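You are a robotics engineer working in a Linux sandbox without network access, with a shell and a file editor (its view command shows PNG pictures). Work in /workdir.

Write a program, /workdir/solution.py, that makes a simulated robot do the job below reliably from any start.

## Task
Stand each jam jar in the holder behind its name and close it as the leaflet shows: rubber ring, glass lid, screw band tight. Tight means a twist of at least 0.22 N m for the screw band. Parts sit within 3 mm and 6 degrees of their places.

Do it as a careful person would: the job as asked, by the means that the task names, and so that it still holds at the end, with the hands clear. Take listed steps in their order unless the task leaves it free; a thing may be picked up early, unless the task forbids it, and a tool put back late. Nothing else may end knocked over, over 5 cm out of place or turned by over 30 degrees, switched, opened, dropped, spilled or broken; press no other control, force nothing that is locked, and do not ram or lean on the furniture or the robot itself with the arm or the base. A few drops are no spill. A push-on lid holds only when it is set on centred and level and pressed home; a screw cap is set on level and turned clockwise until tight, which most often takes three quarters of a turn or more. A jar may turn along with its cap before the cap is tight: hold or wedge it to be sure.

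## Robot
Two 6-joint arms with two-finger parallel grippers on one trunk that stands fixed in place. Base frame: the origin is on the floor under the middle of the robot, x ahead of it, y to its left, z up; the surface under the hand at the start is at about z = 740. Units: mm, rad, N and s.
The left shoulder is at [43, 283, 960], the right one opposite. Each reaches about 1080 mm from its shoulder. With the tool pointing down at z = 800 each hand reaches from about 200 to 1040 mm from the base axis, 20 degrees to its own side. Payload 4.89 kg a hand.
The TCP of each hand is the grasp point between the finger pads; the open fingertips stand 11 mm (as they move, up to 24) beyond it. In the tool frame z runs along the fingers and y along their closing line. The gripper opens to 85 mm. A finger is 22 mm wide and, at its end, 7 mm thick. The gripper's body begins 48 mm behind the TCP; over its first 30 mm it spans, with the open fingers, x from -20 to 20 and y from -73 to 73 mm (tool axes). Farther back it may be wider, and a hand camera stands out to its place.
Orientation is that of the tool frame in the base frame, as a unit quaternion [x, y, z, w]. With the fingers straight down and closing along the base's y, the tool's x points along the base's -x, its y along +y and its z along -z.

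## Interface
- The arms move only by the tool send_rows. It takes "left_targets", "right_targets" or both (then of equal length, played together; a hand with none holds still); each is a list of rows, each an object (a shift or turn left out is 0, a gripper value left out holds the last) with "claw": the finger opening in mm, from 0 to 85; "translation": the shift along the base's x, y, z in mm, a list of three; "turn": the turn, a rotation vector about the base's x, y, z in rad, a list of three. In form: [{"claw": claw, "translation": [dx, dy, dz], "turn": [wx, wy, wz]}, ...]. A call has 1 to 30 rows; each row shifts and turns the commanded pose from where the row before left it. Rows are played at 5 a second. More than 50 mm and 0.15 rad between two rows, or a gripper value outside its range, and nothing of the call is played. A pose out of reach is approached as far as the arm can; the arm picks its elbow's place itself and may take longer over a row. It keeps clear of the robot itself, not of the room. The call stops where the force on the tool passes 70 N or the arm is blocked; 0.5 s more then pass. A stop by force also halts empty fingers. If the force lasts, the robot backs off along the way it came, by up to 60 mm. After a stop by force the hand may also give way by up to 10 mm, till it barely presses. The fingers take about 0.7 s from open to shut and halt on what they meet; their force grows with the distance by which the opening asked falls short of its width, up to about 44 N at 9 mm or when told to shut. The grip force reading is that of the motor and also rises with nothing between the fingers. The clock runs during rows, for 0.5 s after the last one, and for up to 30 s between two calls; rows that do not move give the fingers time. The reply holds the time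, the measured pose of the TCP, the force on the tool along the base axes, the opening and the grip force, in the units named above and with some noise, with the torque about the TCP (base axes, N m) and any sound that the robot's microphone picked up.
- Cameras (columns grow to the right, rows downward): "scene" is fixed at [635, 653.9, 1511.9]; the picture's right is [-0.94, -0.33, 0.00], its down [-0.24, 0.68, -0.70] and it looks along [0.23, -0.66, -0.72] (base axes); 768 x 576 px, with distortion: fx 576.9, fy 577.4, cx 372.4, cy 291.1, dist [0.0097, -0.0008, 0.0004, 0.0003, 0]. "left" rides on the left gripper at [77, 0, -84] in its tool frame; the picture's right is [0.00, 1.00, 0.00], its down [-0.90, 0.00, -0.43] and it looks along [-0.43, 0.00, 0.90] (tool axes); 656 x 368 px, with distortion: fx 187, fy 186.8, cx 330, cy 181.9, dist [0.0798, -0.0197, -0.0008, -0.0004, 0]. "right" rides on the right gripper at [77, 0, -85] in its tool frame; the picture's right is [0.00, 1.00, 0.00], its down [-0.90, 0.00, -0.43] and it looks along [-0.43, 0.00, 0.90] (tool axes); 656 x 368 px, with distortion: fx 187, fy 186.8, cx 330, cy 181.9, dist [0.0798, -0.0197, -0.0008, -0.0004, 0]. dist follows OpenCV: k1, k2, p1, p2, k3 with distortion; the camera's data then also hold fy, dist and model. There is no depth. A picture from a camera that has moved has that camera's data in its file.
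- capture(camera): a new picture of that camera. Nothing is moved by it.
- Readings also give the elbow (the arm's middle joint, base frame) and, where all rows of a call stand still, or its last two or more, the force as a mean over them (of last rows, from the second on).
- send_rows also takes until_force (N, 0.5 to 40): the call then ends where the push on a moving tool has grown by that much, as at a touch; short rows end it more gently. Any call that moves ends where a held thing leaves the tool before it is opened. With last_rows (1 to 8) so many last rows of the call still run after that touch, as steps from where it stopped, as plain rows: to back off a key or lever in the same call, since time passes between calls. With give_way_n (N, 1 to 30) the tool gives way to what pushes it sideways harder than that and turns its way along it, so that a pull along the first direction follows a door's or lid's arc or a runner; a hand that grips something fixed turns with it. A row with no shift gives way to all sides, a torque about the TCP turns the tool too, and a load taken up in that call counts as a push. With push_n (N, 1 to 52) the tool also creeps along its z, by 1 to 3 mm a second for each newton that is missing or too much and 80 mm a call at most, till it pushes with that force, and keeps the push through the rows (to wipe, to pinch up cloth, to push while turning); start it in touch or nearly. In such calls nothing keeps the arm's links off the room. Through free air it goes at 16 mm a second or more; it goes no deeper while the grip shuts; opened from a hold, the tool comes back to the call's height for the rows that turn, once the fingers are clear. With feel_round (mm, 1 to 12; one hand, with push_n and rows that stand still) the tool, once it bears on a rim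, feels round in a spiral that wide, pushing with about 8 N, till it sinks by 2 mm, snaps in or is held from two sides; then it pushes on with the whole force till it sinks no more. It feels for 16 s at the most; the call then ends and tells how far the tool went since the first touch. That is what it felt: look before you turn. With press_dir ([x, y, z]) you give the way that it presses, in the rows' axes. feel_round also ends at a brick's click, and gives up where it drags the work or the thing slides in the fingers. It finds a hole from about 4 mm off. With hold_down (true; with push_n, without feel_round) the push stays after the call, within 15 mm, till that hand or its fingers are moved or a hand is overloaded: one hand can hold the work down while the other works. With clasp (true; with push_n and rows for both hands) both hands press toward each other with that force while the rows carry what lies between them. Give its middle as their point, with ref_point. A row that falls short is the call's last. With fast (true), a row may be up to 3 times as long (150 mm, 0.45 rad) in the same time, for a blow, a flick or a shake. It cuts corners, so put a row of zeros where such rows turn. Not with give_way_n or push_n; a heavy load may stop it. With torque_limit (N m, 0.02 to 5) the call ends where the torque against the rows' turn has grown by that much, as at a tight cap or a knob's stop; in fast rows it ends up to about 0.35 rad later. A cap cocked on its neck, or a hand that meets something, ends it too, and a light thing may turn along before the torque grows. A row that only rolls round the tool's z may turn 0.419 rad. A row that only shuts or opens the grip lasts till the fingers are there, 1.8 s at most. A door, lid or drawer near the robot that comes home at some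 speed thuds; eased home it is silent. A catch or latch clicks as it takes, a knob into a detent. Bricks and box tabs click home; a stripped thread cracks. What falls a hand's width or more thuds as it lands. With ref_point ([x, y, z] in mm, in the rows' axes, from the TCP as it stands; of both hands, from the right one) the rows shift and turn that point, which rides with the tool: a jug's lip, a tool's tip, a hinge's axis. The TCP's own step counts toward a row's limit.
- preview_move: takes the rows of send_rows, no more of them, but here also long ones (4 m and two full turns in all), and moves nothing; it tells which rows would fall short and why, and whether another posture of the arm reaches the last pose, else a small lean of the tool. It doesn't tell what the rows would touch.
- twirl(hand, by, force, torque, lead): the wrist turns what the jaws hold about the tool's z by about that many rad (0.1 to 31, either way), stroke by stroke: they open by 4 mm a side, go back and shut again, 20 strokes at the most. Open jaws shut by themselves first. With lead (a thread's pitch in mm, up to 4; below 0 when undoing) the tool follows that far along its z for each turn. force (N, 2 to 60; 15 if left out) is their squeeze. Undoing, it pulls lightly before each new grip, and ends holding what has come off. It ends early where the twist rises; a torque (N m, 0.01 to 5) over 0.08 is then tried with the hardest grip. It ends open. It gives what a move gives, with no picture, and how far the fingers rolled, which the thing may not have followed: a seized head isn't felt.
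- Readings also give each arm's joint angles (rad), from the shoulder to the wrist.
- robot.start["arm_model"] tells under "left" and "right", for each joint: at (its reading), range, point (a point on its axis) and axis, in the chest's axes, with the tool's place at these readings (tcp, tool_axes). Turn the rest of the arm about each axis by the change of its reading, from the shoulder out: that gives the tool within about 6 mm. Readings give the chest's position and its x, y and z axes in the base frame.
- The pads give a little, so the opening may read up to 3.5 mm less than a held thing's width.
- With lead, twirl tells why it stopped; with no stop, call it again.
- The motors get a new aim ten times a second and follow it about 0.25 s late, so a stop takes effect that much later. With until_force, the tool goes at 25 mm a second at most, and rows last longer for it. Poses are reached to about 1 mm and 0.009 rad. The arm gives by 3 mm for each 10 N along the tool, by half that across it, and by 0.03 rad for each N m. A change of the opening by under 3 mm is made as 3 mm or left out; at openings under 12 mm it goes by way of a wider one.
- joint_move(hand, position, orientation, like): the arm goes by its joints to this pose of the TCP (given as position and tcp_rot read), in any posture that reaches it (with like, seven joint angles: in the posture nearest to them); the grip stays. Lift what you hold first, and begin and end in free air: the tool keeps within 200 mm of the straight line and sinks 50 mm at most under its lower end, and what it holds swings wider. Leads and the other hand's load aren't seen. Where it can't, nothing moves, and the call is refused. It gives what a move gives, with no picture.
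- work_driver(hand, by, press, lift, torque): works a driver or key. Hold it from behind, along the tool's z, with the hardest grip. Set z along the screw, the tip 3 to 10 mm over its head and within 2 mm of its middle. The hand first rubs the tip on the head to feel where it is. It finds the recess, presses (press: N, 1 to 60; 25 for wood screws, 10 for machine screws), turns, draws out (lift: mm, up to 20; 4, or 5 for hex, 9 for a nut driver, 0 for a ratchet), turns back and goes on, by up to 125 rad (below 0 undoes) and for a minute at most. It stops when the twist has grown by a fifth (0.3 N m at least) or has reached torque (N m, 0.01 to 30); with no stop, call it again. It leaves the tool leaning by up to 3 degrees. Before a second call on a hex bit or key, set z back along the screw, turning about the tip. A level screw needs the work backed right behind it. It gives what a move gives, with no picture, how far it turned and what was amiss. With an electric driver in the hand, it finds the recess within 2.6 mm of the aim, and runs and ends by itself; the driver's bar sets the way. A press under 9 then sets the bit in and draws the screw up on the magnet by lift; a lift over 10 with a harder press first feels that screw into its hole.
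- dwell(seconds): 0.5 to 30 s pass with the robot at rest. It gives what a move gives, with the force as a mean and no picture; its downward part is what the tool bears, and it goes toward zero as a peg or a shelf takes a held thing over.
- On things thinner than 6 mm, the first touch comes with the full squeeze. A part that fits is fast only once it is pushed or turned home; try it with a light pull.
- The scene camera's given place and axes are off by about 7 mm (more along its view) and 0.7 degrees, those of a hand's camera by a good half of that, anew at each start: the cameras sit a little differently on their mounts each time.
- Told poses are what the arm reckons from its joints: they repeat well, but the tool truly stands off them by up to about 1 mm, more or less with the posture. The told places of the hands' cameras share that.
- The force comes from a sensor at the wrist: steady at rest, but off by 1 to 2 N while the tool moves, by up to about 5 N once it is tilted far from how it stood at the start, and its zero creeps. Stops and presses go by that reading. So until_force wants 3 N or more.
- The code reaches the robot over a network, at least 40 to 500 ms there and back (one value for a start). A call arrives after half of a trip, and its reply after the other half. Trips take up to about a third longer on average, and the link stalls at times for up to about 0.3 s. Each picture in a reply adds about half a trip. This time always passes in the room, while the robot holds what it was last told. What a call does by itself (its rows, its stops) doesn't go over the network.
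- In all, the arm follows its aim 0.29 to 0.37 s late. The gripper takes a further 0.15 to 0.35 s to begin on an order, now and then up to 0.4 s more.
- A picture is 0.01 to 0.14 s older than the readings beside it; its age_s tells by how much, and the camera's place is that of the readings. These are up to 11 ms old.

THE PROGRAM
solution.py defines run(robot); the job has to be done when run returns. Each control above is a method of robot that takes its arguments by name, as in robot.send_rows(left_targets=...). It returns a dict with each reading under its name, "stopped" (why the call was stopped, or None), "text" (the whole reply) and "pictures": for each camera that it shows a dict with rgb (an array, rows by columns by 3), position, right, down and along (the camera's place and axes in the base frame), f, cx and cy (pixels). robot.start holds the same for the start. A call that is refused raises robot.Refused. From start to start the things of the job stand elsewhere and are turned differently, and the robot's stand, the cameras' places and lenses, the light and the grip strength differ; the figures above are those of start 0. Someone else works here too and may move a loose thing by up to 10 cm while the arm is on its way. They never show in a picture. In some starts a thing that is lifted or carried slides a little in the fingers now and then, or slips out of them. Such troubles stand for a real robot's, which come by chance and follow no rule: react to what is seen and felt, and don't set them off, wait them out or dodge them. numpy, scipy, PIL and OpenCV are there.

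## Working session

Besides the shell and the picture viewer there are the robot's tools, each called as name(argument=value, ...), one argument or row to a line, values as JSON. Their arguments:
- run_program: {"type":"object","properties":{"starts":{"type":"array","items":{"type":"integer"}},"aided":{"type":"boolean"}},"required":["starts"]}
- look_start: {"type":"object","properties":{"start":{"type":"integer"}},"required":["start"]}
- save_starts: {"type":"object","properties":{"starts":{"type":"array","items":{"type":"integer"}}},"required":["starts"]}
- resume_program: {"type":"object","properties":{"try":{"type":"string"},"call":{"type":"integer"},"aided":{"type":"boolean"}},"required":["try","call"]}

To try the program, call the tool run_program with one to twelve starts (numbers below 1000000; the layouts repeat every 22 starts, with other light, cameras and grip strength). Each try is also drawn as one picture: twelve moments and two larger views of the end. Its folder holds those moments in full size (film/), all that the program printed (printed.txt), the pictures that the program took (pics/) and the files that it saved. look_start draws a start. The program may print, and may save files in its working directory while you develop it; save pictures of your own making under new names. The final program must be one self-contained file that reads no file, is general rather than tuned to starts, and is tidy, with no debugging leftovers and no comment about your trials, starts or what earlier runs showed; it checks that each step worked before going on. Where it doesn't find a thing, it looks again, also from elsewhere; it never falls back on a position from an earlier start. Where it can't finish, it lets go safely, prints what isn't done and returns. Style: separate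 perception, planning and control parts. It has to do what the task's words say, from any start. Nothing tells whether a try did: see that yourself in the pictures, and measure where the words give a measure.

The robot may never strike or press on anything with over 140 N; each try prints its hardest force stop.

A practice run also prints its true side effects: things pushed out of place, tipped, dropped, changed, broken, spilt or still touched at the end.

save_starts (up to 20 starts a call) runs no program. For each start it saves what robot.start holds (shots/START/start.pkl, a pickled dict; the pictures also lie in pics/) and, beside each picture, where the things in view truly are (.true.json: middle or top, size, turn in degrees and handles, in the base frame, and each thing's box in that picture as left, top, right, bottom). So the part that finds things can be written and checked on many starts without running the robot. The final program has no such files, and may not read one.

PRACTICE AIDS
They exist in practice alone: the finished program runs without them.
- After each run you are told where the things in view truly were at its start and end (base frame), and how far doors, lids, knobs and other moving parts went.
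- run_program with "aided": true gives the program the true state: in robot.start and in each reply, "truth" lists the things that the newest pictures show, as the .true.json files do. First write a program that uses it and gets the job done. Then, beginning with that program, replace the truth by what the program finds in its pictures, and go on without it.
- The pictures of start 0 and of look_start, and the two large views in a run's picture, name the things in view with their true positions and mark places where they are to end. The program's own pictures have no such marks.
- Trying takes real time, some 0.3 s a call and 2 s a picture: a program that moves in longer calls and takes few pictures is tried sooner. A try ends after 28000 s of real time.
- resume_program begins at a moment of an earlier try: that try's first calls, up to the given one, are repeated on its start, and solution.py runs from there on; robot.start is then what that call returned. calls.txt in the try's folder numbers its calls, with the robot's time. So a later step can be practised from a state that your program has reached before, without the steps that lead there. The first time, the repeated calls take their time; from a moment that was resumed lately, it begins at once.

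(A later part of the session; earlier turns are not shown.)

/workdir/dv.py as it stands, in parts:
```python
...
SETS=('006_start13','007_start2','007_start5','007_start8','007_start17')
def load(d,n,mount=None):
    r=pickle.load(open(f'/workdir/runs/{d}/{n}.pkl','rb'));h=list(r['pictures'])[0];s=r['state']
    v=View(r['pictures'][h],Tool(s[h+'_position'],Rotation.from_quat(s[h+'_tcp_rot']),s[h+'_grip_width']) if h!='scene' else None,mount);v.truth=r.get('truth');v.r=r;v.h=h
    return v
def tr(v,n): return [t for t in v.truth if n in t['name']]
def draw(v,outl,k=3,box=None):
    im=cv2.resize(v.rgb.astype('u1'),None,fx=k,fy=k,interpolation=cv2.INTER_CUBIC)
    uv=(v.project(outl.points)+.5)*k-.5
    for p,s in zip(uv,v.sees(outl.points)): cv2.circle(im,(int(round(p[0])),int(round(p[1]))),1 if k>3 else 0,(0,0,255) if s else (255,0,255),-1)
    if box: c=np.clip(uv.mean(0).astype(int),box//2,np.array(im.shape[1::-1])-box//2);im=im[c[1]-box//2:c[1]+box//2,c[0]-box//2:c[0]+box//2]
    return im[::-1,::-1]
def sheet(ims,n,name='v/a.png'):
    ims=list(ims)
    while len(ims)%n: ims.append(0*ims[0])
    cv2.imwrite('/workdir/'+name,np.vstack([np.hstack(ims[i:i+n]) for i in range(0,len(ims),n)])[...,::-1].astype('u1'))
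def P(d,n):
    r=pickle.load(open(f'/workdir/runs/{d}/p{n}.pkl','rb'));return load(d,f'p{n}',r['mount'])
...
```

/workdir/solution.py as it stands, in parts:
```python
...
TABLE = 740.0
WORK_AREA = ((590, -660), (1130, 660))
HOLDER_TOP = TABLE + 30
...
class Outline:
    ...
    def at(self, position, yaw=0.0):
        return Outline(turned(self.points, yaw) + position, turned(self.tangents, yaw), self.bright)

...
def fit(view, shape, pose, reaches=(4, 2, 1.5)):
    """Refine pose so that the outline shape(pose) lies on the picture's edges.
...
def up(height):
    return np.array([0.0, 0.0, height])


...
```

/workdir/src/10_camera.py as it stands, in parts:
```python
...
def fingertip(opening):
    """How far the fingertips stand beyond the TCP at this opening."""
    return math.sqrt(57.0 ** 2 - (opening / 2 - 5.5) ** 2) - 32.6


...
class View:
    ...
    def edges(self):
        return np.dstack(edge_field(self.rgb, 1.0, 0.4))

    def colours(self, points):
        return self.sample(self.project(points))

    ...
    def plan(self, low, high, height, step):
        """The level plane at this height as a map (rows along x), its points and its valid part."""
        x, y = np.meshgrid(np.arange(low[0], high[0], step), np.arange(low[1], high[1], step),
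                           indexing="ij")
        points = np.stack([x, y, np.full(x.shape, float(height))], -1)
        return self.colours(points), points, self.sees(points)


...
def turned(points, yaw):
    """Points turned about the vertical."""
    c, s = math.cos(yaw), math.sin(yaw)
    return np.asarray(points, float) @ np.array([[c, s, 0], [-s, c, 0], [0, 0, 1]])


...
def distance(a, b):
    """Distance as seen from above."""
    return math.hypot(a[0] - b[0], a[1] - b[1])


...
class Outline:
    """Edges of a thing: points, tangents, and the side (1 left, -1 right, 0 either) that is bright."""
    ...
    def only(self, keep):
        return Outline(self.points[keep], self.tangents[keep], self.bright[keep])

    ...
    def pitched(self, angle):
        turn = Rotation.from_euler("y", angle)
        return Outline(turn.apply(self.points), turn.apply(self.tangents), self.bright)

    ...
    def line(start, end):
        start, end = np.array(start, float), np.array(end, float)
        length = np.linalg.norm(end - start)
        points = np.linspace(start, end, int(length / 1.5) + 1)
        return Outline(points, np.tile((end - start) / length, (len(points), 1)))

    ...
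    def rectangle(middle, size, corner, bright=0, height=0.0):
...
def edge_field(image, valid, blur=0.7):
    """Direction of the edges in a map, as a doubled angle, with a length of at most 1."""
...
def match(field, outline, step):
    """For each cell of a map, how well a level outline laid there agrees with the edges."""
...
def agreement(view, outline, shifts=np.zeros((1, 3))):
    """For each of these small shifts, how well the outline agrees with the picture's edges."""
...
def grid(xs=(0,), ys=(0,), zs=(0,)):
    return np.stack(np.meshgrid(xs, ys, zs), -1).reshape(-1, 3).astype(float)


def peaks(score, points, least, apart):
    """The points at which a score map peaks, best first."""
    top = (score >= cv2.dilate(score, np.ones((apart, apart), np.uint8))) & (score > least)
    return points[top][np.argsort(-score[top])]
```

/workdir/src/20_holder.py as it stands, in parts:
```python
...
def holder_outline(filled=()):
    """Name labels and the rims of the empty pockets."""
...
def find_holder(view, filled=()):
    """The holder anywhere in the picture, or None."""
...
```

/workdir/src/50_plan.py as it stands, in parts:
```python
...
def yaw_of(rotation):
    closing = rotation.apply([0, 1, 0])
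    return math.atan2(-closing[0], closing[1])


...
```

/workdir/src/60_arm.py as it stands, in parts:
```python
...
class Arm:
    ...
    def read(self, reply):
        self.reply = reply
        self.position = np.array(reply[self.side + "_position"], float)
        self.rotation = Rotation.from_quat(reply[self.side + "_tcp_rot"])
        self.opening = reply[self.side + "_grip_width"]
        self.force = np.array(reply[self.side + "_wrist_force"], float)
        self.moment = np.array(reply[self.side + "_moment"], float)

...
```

View /workdir/v/a.png

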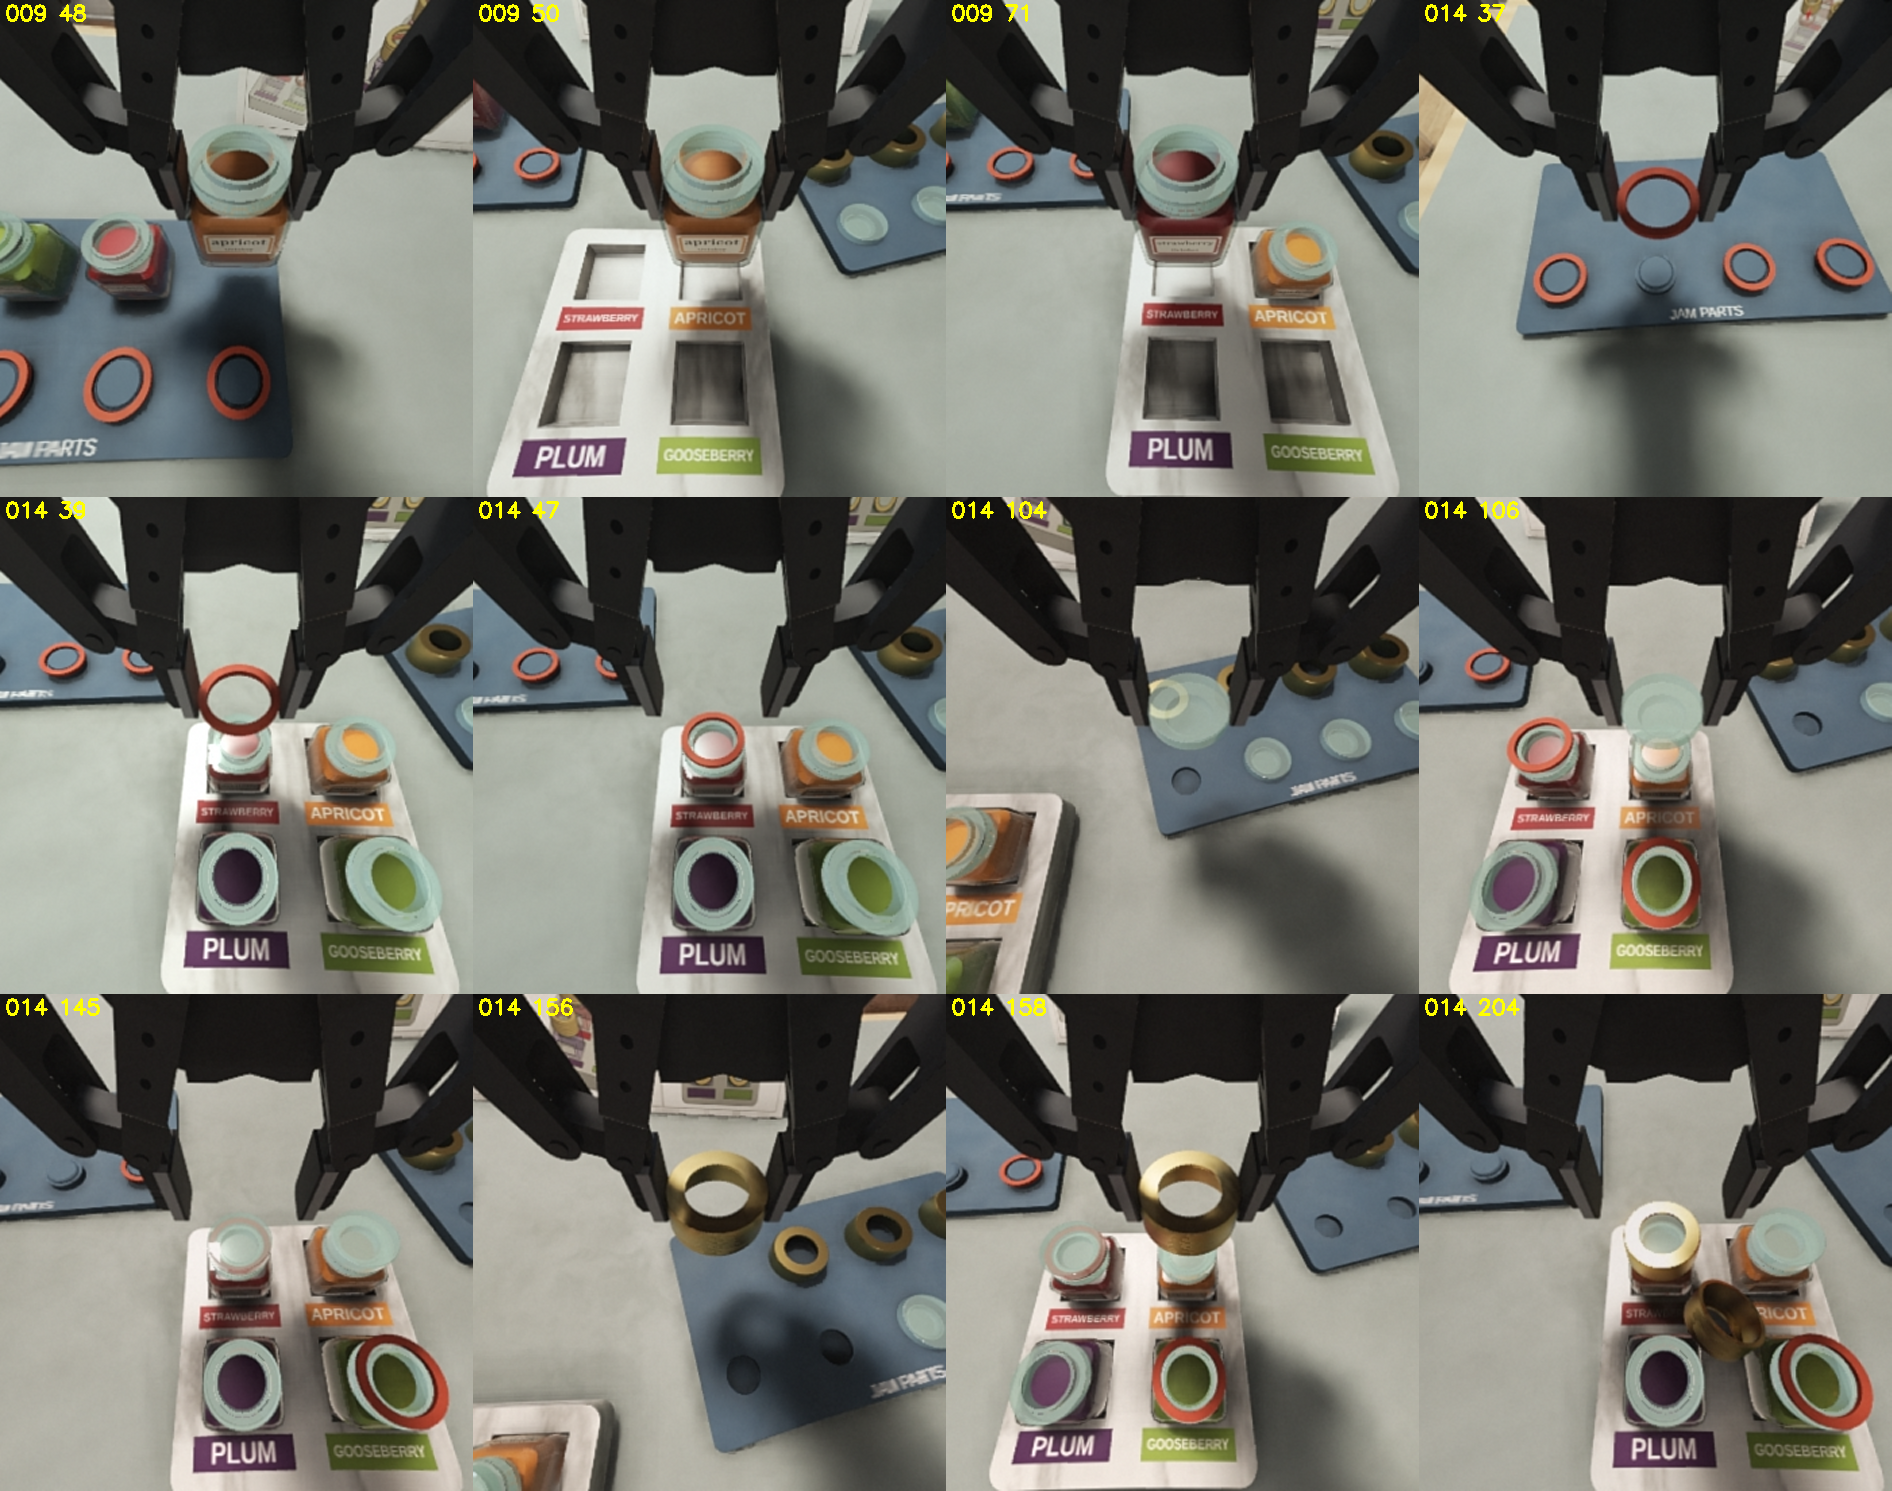

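```bash
cd /workdir && cat t6.py && cat > src/30_parts.py <<'E'
@dataclass(frozen=True)
class Kind:
    """A kind of part. Heights count from its underside (a lid's: of its disc)."""
    name: str
    side: str       # the hand on whose side it is laid out
    radius: float   # of its top face
    hole: float
    height: float   # of its top face
    width: float    # between the fingers
    pinch: float    # height of the fingertips when they take it
    rests: tuple    # heights on which it may lie, the usual one first
    seat: float     # height at which it belongs in the holder


JAR = Kind("jar", "left", 21.4, 13.6, 60.0, 48.0, 27.0, (MAT_TOP, TABLE), MAT_TOP)
RING = Kind("rubber ring", "left", 21.2, 16.35, 4.0, 42.2, -5.0,
            (MAT_TOP + 8, MAT_TOP, TABLE, HOLDER_TOP), JAR.seat + 60)
LID = Kind("glass lid", "right", 21.1, 0.0, 7.5, 42.2, 1.5,
           (MAT_TOP, MAT_TOP + 6, TABLE + 6, HOLDER_TOP + 6), JAR.seat + 64)
BAND = Kind("screw band", "right", 23.9, 14.6, 20.7, 49.5, 5.0, (MAT_TOP, TABLE, HOLDER_TOP), JAR.seat + 53)


@dataclass
class Part:
    kind: Kind
    position: np.ndarray
    share: float = 1.0
    yaw: float = 0.0


@dataclass
class Hold:
    """A part in the fingers: its underside from the TCP, and the hand's lean with which it is level."""
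    kind: Kind
    offset: np.ndarray
    lean: float


def facing(eye, radius, height):
    """The near and the far arc of a circle, as seen from the eye."""
    circle = Outline.circle(radius, height)
    near = circle.points[:, :2] @ eye[:2] > radius ** 2
    return circle.only(near), circle.only(~near)


def floor_arc(eye, radius, low, high):
    """What shows of a hole's lower edge through its upper one."""
    circle = Outline.circle(radius, low)
    through = circle.points + (eye - circle.points) * (high - low) / (eye[2] - low)
    return circle.only(np.hypot(through[:, 0], through[:, 1]) < radius)


def top_face(kind):
    outline = Outline.circle(kind.radius, kind.height)
    return outline + Outline.circle(kind.hole, kind.height) if kind.hole else outline


def part_outline(kind, eye, held=False):
    """The edges that a part shows to an eye, whose place is given from the part's underside."""
    if kind is JAR:
        return (Outline.circle(kind.radius, kind.height) + Outline.circle(kind.hole, 62.3)
                + floor_arc(eye, kind.hole, 52.4, 62.3) + facing(eye, 20.6, 48)[0])
    if not held:
        return top_face(kind)
    outline = facing(eye, kind.radius, kind.height)[1] + facing(eye, kind.width / 2, 0)[0]
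    if kind.hole:
        low = 0 if kind is RING else kind.height - 1.5
        outline += facing(eye, kind.hole, kind.height)[0] + floor_arc(eye, kind.hole, low, kind.height)
    return outline


def ring_colour(view, position, radius, height):
    return np.median(view.colours(Outline.circle(radius, height).points + position), axis=0) + 1


def looks_like(view, kind, position):
    """Whether the colours of the top face and of its middle are those of this kind."""
    red, green, blue = face = ring_colour(view, position, 19.0, kind.height)
    core = ring_colour(view, position, 6.0, kind.height - 4)
    glare = face.min() > 215
    if kind is RING:
        return red > 1.35 * green and core[0] < 1.25 * core[1]
    if kind is BAND:
        return (glare or blue < 0.8 * green < 0.92 * red < 1.5 * green) and core.sum() < 0.75 * face.sum()
    glass = glare or (red < 1.08 * green and blue > 0.75 * green)
    plain = np.ptp(core / face) < 0.22 * np.max(core / face) and core.sum() > 0.8 * face.sum()
    return glass and plain == (kind is LID)


def measure(view, kind, position, spread):
    """The part that lies within about spread of this position, at the same height."""
    outline = part_outline(kind, view.origin - position).at(position)
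    steps = np.arange(-spread, spread + 0.1, 0.5)
    shifts = grid(steps, steps)
    start = shifts[agreement(view, outline, shifts).argmax()]
    shift, share = fit(view, lambda pose: outline.at([*pose, 0]), start[:2], (2, 1.5))
    return Part(kind, position + [*shift, 0], share)


def find_parts(view, kind, rests):
    """All parts of this kind that the picture shows on these heights, the clearest first."""
    step, found = 1.5, []
    low = np.maximum(WORK_AREA[0], view.origin[:2] - [200, 300])
    high = np.minimum(WORK_AREA[1], view.origin[:2] + [300, 300])
    for rest in rests:
        image, points, valid = view.plan(low, high, rest + kind.height, step)
        score = match(edge_field(image, valid), top_face(kind), step)
        for peak in peaks(score, points, 0.2, 15)[:10]:
            part = measure(view, kind, peak - up(kind.height), 1.5)
            if part.share > 0.5 and looks_like(view, kind, part.position):
                found.append(part)
    found.sort(key=lambda part: -part.share - 0.15 * (part.position[2] == kind.rests[0]))
    return [part for index, part in enumerate(found)
            if all(distance(part.position, other.position) > 30 for other in found[:index])]


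def jar_body(eye):
    """The level edges on the faces that a square jar turns to the eye, and its upright outer edges."""
    lines = []
    for quarter in range(4):
        yaw = quarter * math.pi / 2
        ahead, beside = turned(eye, -yaw)[:2]
        if ahead > 34:
            lines += [Outline.line((24, -16, z), (24, 16, z)).at([0, 0, 0], yaw) for z in (3.5, 9, 20, 39.5)]
        else:
            lines.append(Outline.line((23, -16, 44), (23, 16, 44)).at([0, 0, 0], yaw))
    return sum(lines[1:], lines[0])


def jar_yaw(view, position):
    """The turn of a standing jar, up to quarter turns."""
    yaws = np.radians(np.arange(-45, 45, 2.0))
    scores = [agreement(view, jar_body(turned(view.origin - position, -yaw)).at(position, yaw),
                        grid((-0.7, 0, 0.7))).max() for yaw in yaws]
    return float(yaws[np.argmax(scores)])


E
cat > t8.py <<'E'
from dv import *
def inhand(v,kind,off,free):
    yaw=yaw_of(v.tool.rotation);T=v.tool.position
    eye=turned(v.origin-T,-yaw)-off
    o=part_outline(kind,eye,True)
    def shape(p):
        q=np.zeros(4);q[free]=p
        return o.at(off).pitched(math.radians(q[3])).at(q[:3]).at(T,yaw) if 0 else o.pitched(math.radians(q[3])).at(off+q[:3]).at(T,yaw)
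    p,sh=fit(v,shape,np.zeros(len(free)),(3,2,1.5));return p,sh,shape(p)
ims=[]
for d,kind,ns in (('009_start1',JAR,(48,50,69,71,93,95,117,119)),('014_start1',RING,(37,39,55,57)),('014_start1',LID,(104,106,135,137)),('014_start1',BAND,(156,158,183,185))):
    import os
    for n in ns:
        if not os.path.exists(f'runs/{d}/p{n}.pkl'): print('no',n);continue
        v=P(d,n);nm={JAR:'jam jar',RING:'ring',LID:'lid',BAND:'band'}[kind]
        t=min(tr(v,nm),key=lambda t:np.linalg.norm(t['centre']-v.tool.position))
        c=np.array(t['centre'])-up({JAR:31,RING:2,LID:1,BAND:10}[kind])
        if np.linalg.norm(c-v.tool.position)>60: print('not held',n);continue
        off=np.r_[0,0,-fingertip(kind.width)-kind.pinch]
        print(kind.name,n,'true',c-v.tool.position-off,t['tilt'],end=' | ')
        for fr in ([1,2],[0,1,2],[0,1,2,3]):
            p,sh,o=inhand(v,kind,off,fr);print(p,round(sh,2),end=' | ')
        print();ims.append(draw(v,o,5,460))
sheet(ims,4)
E
python3 t8.py; grep ' pic ' runs/014_start1/log.txt | awk '{printf "%s ",$1}'
```

```text
from dv import *
M=pickle.load(open('mounts.pkl','rb'))
KEY={JAR:'jam jar',RING:'ring',LID:'lid',BAND:'band'}
for d in SETS:
    for n,kinds in (('sl',(JAR,RING,LID,BAND)),('sr',(JAR,RING,LID,BAND))):
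        v=load(d,n,M[(d,n[1])][0])
        for kind in kinds:
            t0=time.time();ps=find_parts(v,kind,kind.rests);o=[]
            for p in ps:
                T=tr(v,KEY[kind]);t=min(T,key=lambda t:distance(t['centre'],p.position)) if T else None
                e=distance(t['centre'],p.position) if t else 999
                o.append(f"{'FP%s'%p.position.round() if e>20 else ''}{e:.1f}/{p.share:.2f}"+(f"/z{p.position[2]:.0f}" if p.position[2]!=kind.rests[0] else '')+(f"/{t['name'][0]}{math.degrees(p.hue):.0f}" if kind is JAR and t else ''))
            if o or (kind.side[0]==n[1]): print(d[4:],n,kind.name[:8],o,round(time.time()-t0,1))
print()
for d in SETS:
    for n,kind in [(f'jar{k}',JAR) for k in range(4)]+[('ring0',RING),('ring1',RING),('part0',LID),('part1',LID),('part2',BAND),('part3',BAND)]:
        v=load(d,n,M[(d,kind.side[0])][0]);t=min(tr(v,KEY[kind]),key=lambda t:distance(t['centre'],v.tool.position))
        c=np.r_[t['centre'][:2],kind.rests[0]];p=measure(v,kind,c+[3,-2,0],6)
        print(n,(p.position-c)[:2].round(1),round(p.share,2),*( ['' if looks_like(v,kind,p.position) else 'NOLOOK']+([t['name'][0],round(math.degrees(p.hue)),round(wrap(math.degrees(jar_yaw(v,p.position))-t['yaw'],90))] if kind is JAR else [])),end='| ')
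    print()
jar 48 true [-0.7   0.6  -0.39] 0 | [ 0.02 -0.4 ] 0.88 | [-0.57  0.    0.15] 0.91 | [-0.74  0.    0.22  0.11] 0.91 | 
jar 50 true [ 0.4   0.6  -0.69] 0 | [ 0.03 -0.39] 0.92 | [-0.33  0.02 -0.07] 0.91 | [-1.13  0.02  0.16  0.55] 0.93 | 
jar 69 true [-1.4   0.7   0.11] 0 | [-0.05 -0.62] 0.83 | [-0.91 -0.03  0.21] 0.96 | [-1.54 -0.02  0.41  0.46] 0.96 | 
jar 71 true [-0.8   0.6   0.01] 0 | [-0.04 -0.63] 0.77 | [-0.92 -0.01  0.27] 0.86 | [-1.5  -0.01  0.44  0.42] 0.86 | 
jar 93 true [-0.2   0.   -0.09] 0 | [ 0.03 -0.26] 0.94 | [-0.5   0.04  0.21] 0.96 | [-1.24  0.05  0.47  0.48] 0.97 | 
jar 95 true [-0.1   0.3   0.01] 1 | [ 0.04 -0.18] 0.9 | [-0.02  0.03 -0.16] 0.89 | [-1.74  0.05  0.45  1.11] 0.92 | 
jar 117 true [-1.2   0.9   1.01] 0 | [-0.1   0.06] 0.83 | [-0.88 -0.05  0.84] 0.98 | [-1.48 -0.03  1.05  0.42] 0.98 | 
jar 119 true [-1.3   0.3   0.81] 0 | [-0.11 -0.  ] 0.76 | [-0.94 -0.07  0.91] 0.88 | [-1.46 -0.06  1.1   0.34] 0.87 | 
rubber ring 37 true [ 0.4   0.   -1.78] 0 | [-0.08 -1.42] 0.96 | [ 0.48 -0.06 -2.01] 0.95 | [ 1.09 -0.05 -2.86 -1.47] 0.97 | 
rubber ring 39 true [ 0.5   0.1  -2.28] 0 | [-0.1  -1.42] 0.91 | [ 0.65 -0.04 -2.21] 0.91 | [ 1.9  -0.05 -3.96 -2.59] 0.94 | 
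no 55
no 57
glass lid 104 true [-0.3  -0.4  -0.28] 0 | [ 0.23 -0.24] 0.82 | [-0.35  0.21  0.22] 0.81 | [ 0.01  0.18 -0.34 -0.95] 0.81 | 
glass lid 106 true [ 0.1   0.4  -0.18] 1 | [ 0.36 -0.35] 0.72 | [ 0.16  0.33 -0.62] 0.75 | [ 0.2   0.33 -0.68 -0.11] 0.74 | 
no 135
no 137
screw band 156 true [-1.    0.1   0.85] 0 | [ 0.17 -0.77] 0.78 | [-0.65  0.33  0.15] 0.79 | [-0.54  0.32  0.11 -0.37] 0.8 | 
screw band 158 true [-1.   -0.6   0.35] 0 | [ 0.31 -0.55] 0.77 | [-0.69  0.31  0.32] 0.78 | [-0.58  0.32  0.28 -0.37] 0.8 | 
no 183
no 185
#2 #5 #11 #13 #21 #23 #26 #29 #37 #39 #42 #44 #47 #50 #56 #58 #60 #62 #65 #68 #75 #77 #86 #88 #91 #94 #97 #102 #104 #106 #112 #117 #120 #127 #129 #131 #140 #145 #148 #154 #156 #158 #167 #173 #176 #180 #182 #184 #186 #204 
```

View /workdir/v/a.png

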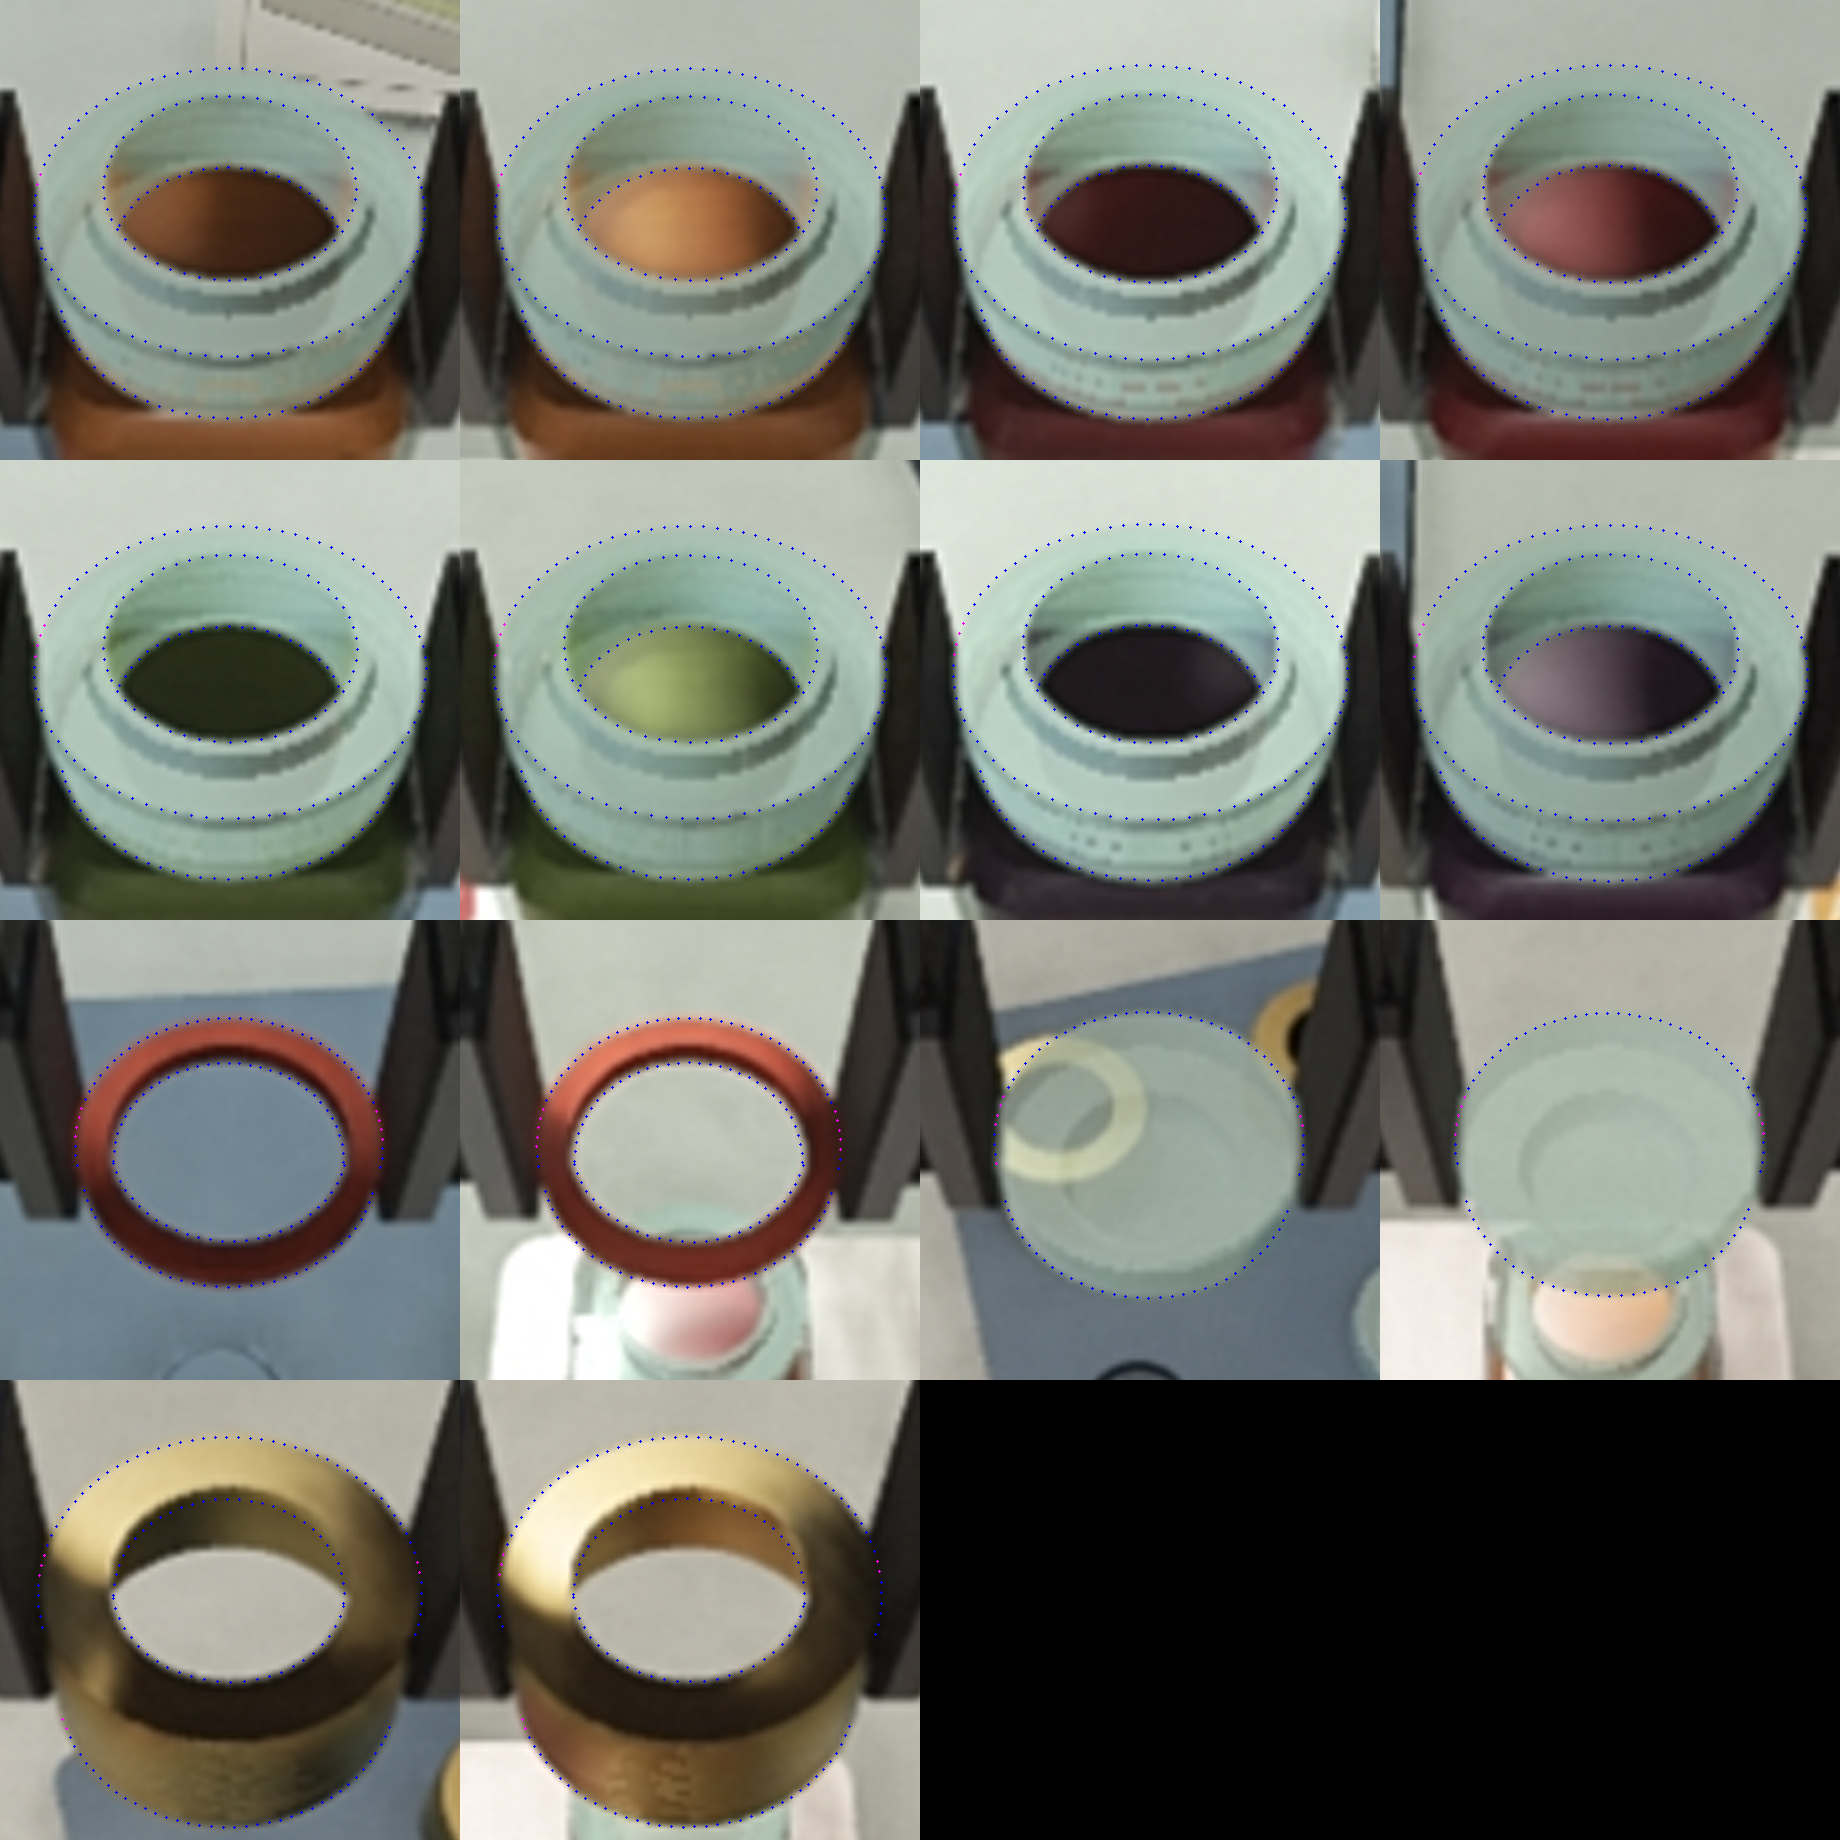

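```bash
cd /workdir
python3 - <<'E'
import re
p='/workdir/src/30_parts.py';s=open(p).read()
s=s.replace("low = 0 if kind is RING else kind.height - 1.5","low = 0 if kind is RING else kind.height - BT")
open(p,'w').write(s)
E
cat > t9.py <<'E'
from dv import *
import dv
for BT in (5,6,7,8,9):
  dv.BT=BT
  for n in (156,158,182):
    v=P('014_start1',n);kind=BAND;off=np.r_[0,0,-fingertip(kind.width)-kind.pinch];T=v.tool.position
    o=part_outline(kind,v.origin-T-off,True)
    p,sh=fit(v,lambda p:o.at(T+off+p),np.zeros(3),(3,2,1.5));print(BT,p,round(sh,2),end=' | ')
  print()
M=pickle.load(open('mounts.pkl','rb'))
MAT_SIZE=(185.5,309.5)
def find_mats(view):
    step,mats=4.0,[]
    image,points,valid=view.plan(*WORK_AREA,MAT_TOP,step)
    field=edge_field(image,valid);outline=Outline.rectangle((0,0),MAT_SIZE,10,-1)
    scores=[(match(field,outline.at([0,0,0],yaw),step),yaw) for yaw in np.radians(np.arange(-30,31,2))]
    for sign in (1,-1):
        half=(points[...,1]*sign>100)
        score,yaw=max(((s*half,yaw) for s,yaw in scores),key=lambda i:i[0].max())
        x,y,_=points.reshape(-1,3)[score.argmax()]
        shape=lambda p:outline.at([p[0],p[1],MAT_TOP],p[2]/100)
        pose,share=fit(view,shape,[x,y,100*yaw],(5,3,2))
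        mats.append((pose,share,shape(pose)))
    return mats
ims=[]
for d in SETS:
    v=load(d,'sh');t0=time.time();ms=find_mats(v);H=find_holder(v);print(d,v.tool.position,[(m[0],round(m[1],2)) for m in ms],time.time()-t0)
    ims.append(draw(v,ms[0][2]+ms[1][2]+holder_outline().at([H.x,H.y,770],H.yaw),1))
    for n,i in (('sl',0),('sr',1)):
        v=load(d,n,M[(d,n[1])][0]);print('   ',find_mats(v)[i][:2])
sheet(ims,2)
E
python3 t9.py
```

```text
5 [-0.6   0.31  0.05] 0.76 | 5 [-0.65  0.31  0.24] 0.77 | 5 [-0.09  0.22 -0.06] 0.77 | 
6 [-0.61  0.32  0.07] 0.77 | 6 [-0.65  0.32  0.26] 0.79 | 6 [-0.08  0.22 -0.08] 0.77 | 
7 [-0.61  0.33  0.08] 0.77 | 7 [-0.65  0.33  0.25] 0.79 | 7 [-0.08  0.23 -0.1 ] 0.79 | 
8 [-0.62  0.34  0.09] 0.79 | 8 [-0.65  0.34  0.25] 0.76 | 8 [-0.07  0.22 -0.1 ] 0.85 | 
9 [-0.61  0.33  0.06] 0.78 | 9 [-0.65  0.34  0.23] 0.77 | 9 [-0.07  0.22 -0.08] 0.83 | 
006_start13 [799.9  39.6 919.7] [(array([895.08, 275.9 ,  -6.88]), np.float64(0.73)), (array([ 896.62, -278.63,   -0.83]), np.float64(0.71))] 1.2916347980499268
    (array([894.68, 285.73,  -5.68]), np.float64(0.8314917127071824))
    (array([ 900.64, -284.47,    0.25]), np.float64(0.9835164835164835))
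007_start2 [800.1  39.9 920.9] [(array([919.02, 117.47,  12.65]), np.float64(0.29)), (array([ 864.41, -214.69,   -2.3 ]), np.float64(0.85))] 1.1224005222320557
    (array([894.67, 333.43,   9.55]), np.float64(0.7890818858560794))
    (array([ 864.35, -213.97,   -0.63]), np.float64(0.9140811455847255))
007_start5 [799.6  39.7 920.6] [(array([884.43, 274.33, -29.87]), np.float64(0.76)), (array([ 867.2 , -272.67,   -9.04]), np.float64(0.56))] 1.068302869796753
    (array([884.81, 280.5 , -30.98]), np.float64(0.5750636132315522))
    (array([ 866.62, -274.75,   -9.01]), np.float64(0.9601990049751243))
007_start8 [799.1  40.1 920.4] [(array([900.56, 322.46,   0.56]), np.float64(0.67)), (array([ 902.29, -203.4 ,    7.49]), np.float64(0.65))] 1.0465683937072754
    (array([901.68, 335.27,   0.57]), np.float64(0.818407960199005))
    (array([ 897.67, -213.88,    6.69]), np.float64(0.9183168316831684))
007_start17 [799.2  39.2 920.2] [(array([883.44, 228.15,  13.78]), np.float64(0.75)), (array([ 891.85, -326.26,   -0.99]), np.float64(0.41))] 1.0648722648620605
    (array([887.46, 230.25,  15.29]), np.float64(0.8487179487179487))
    (array([ 901.2 , -320.14,    5.44]), np.float64(0.9875))
```

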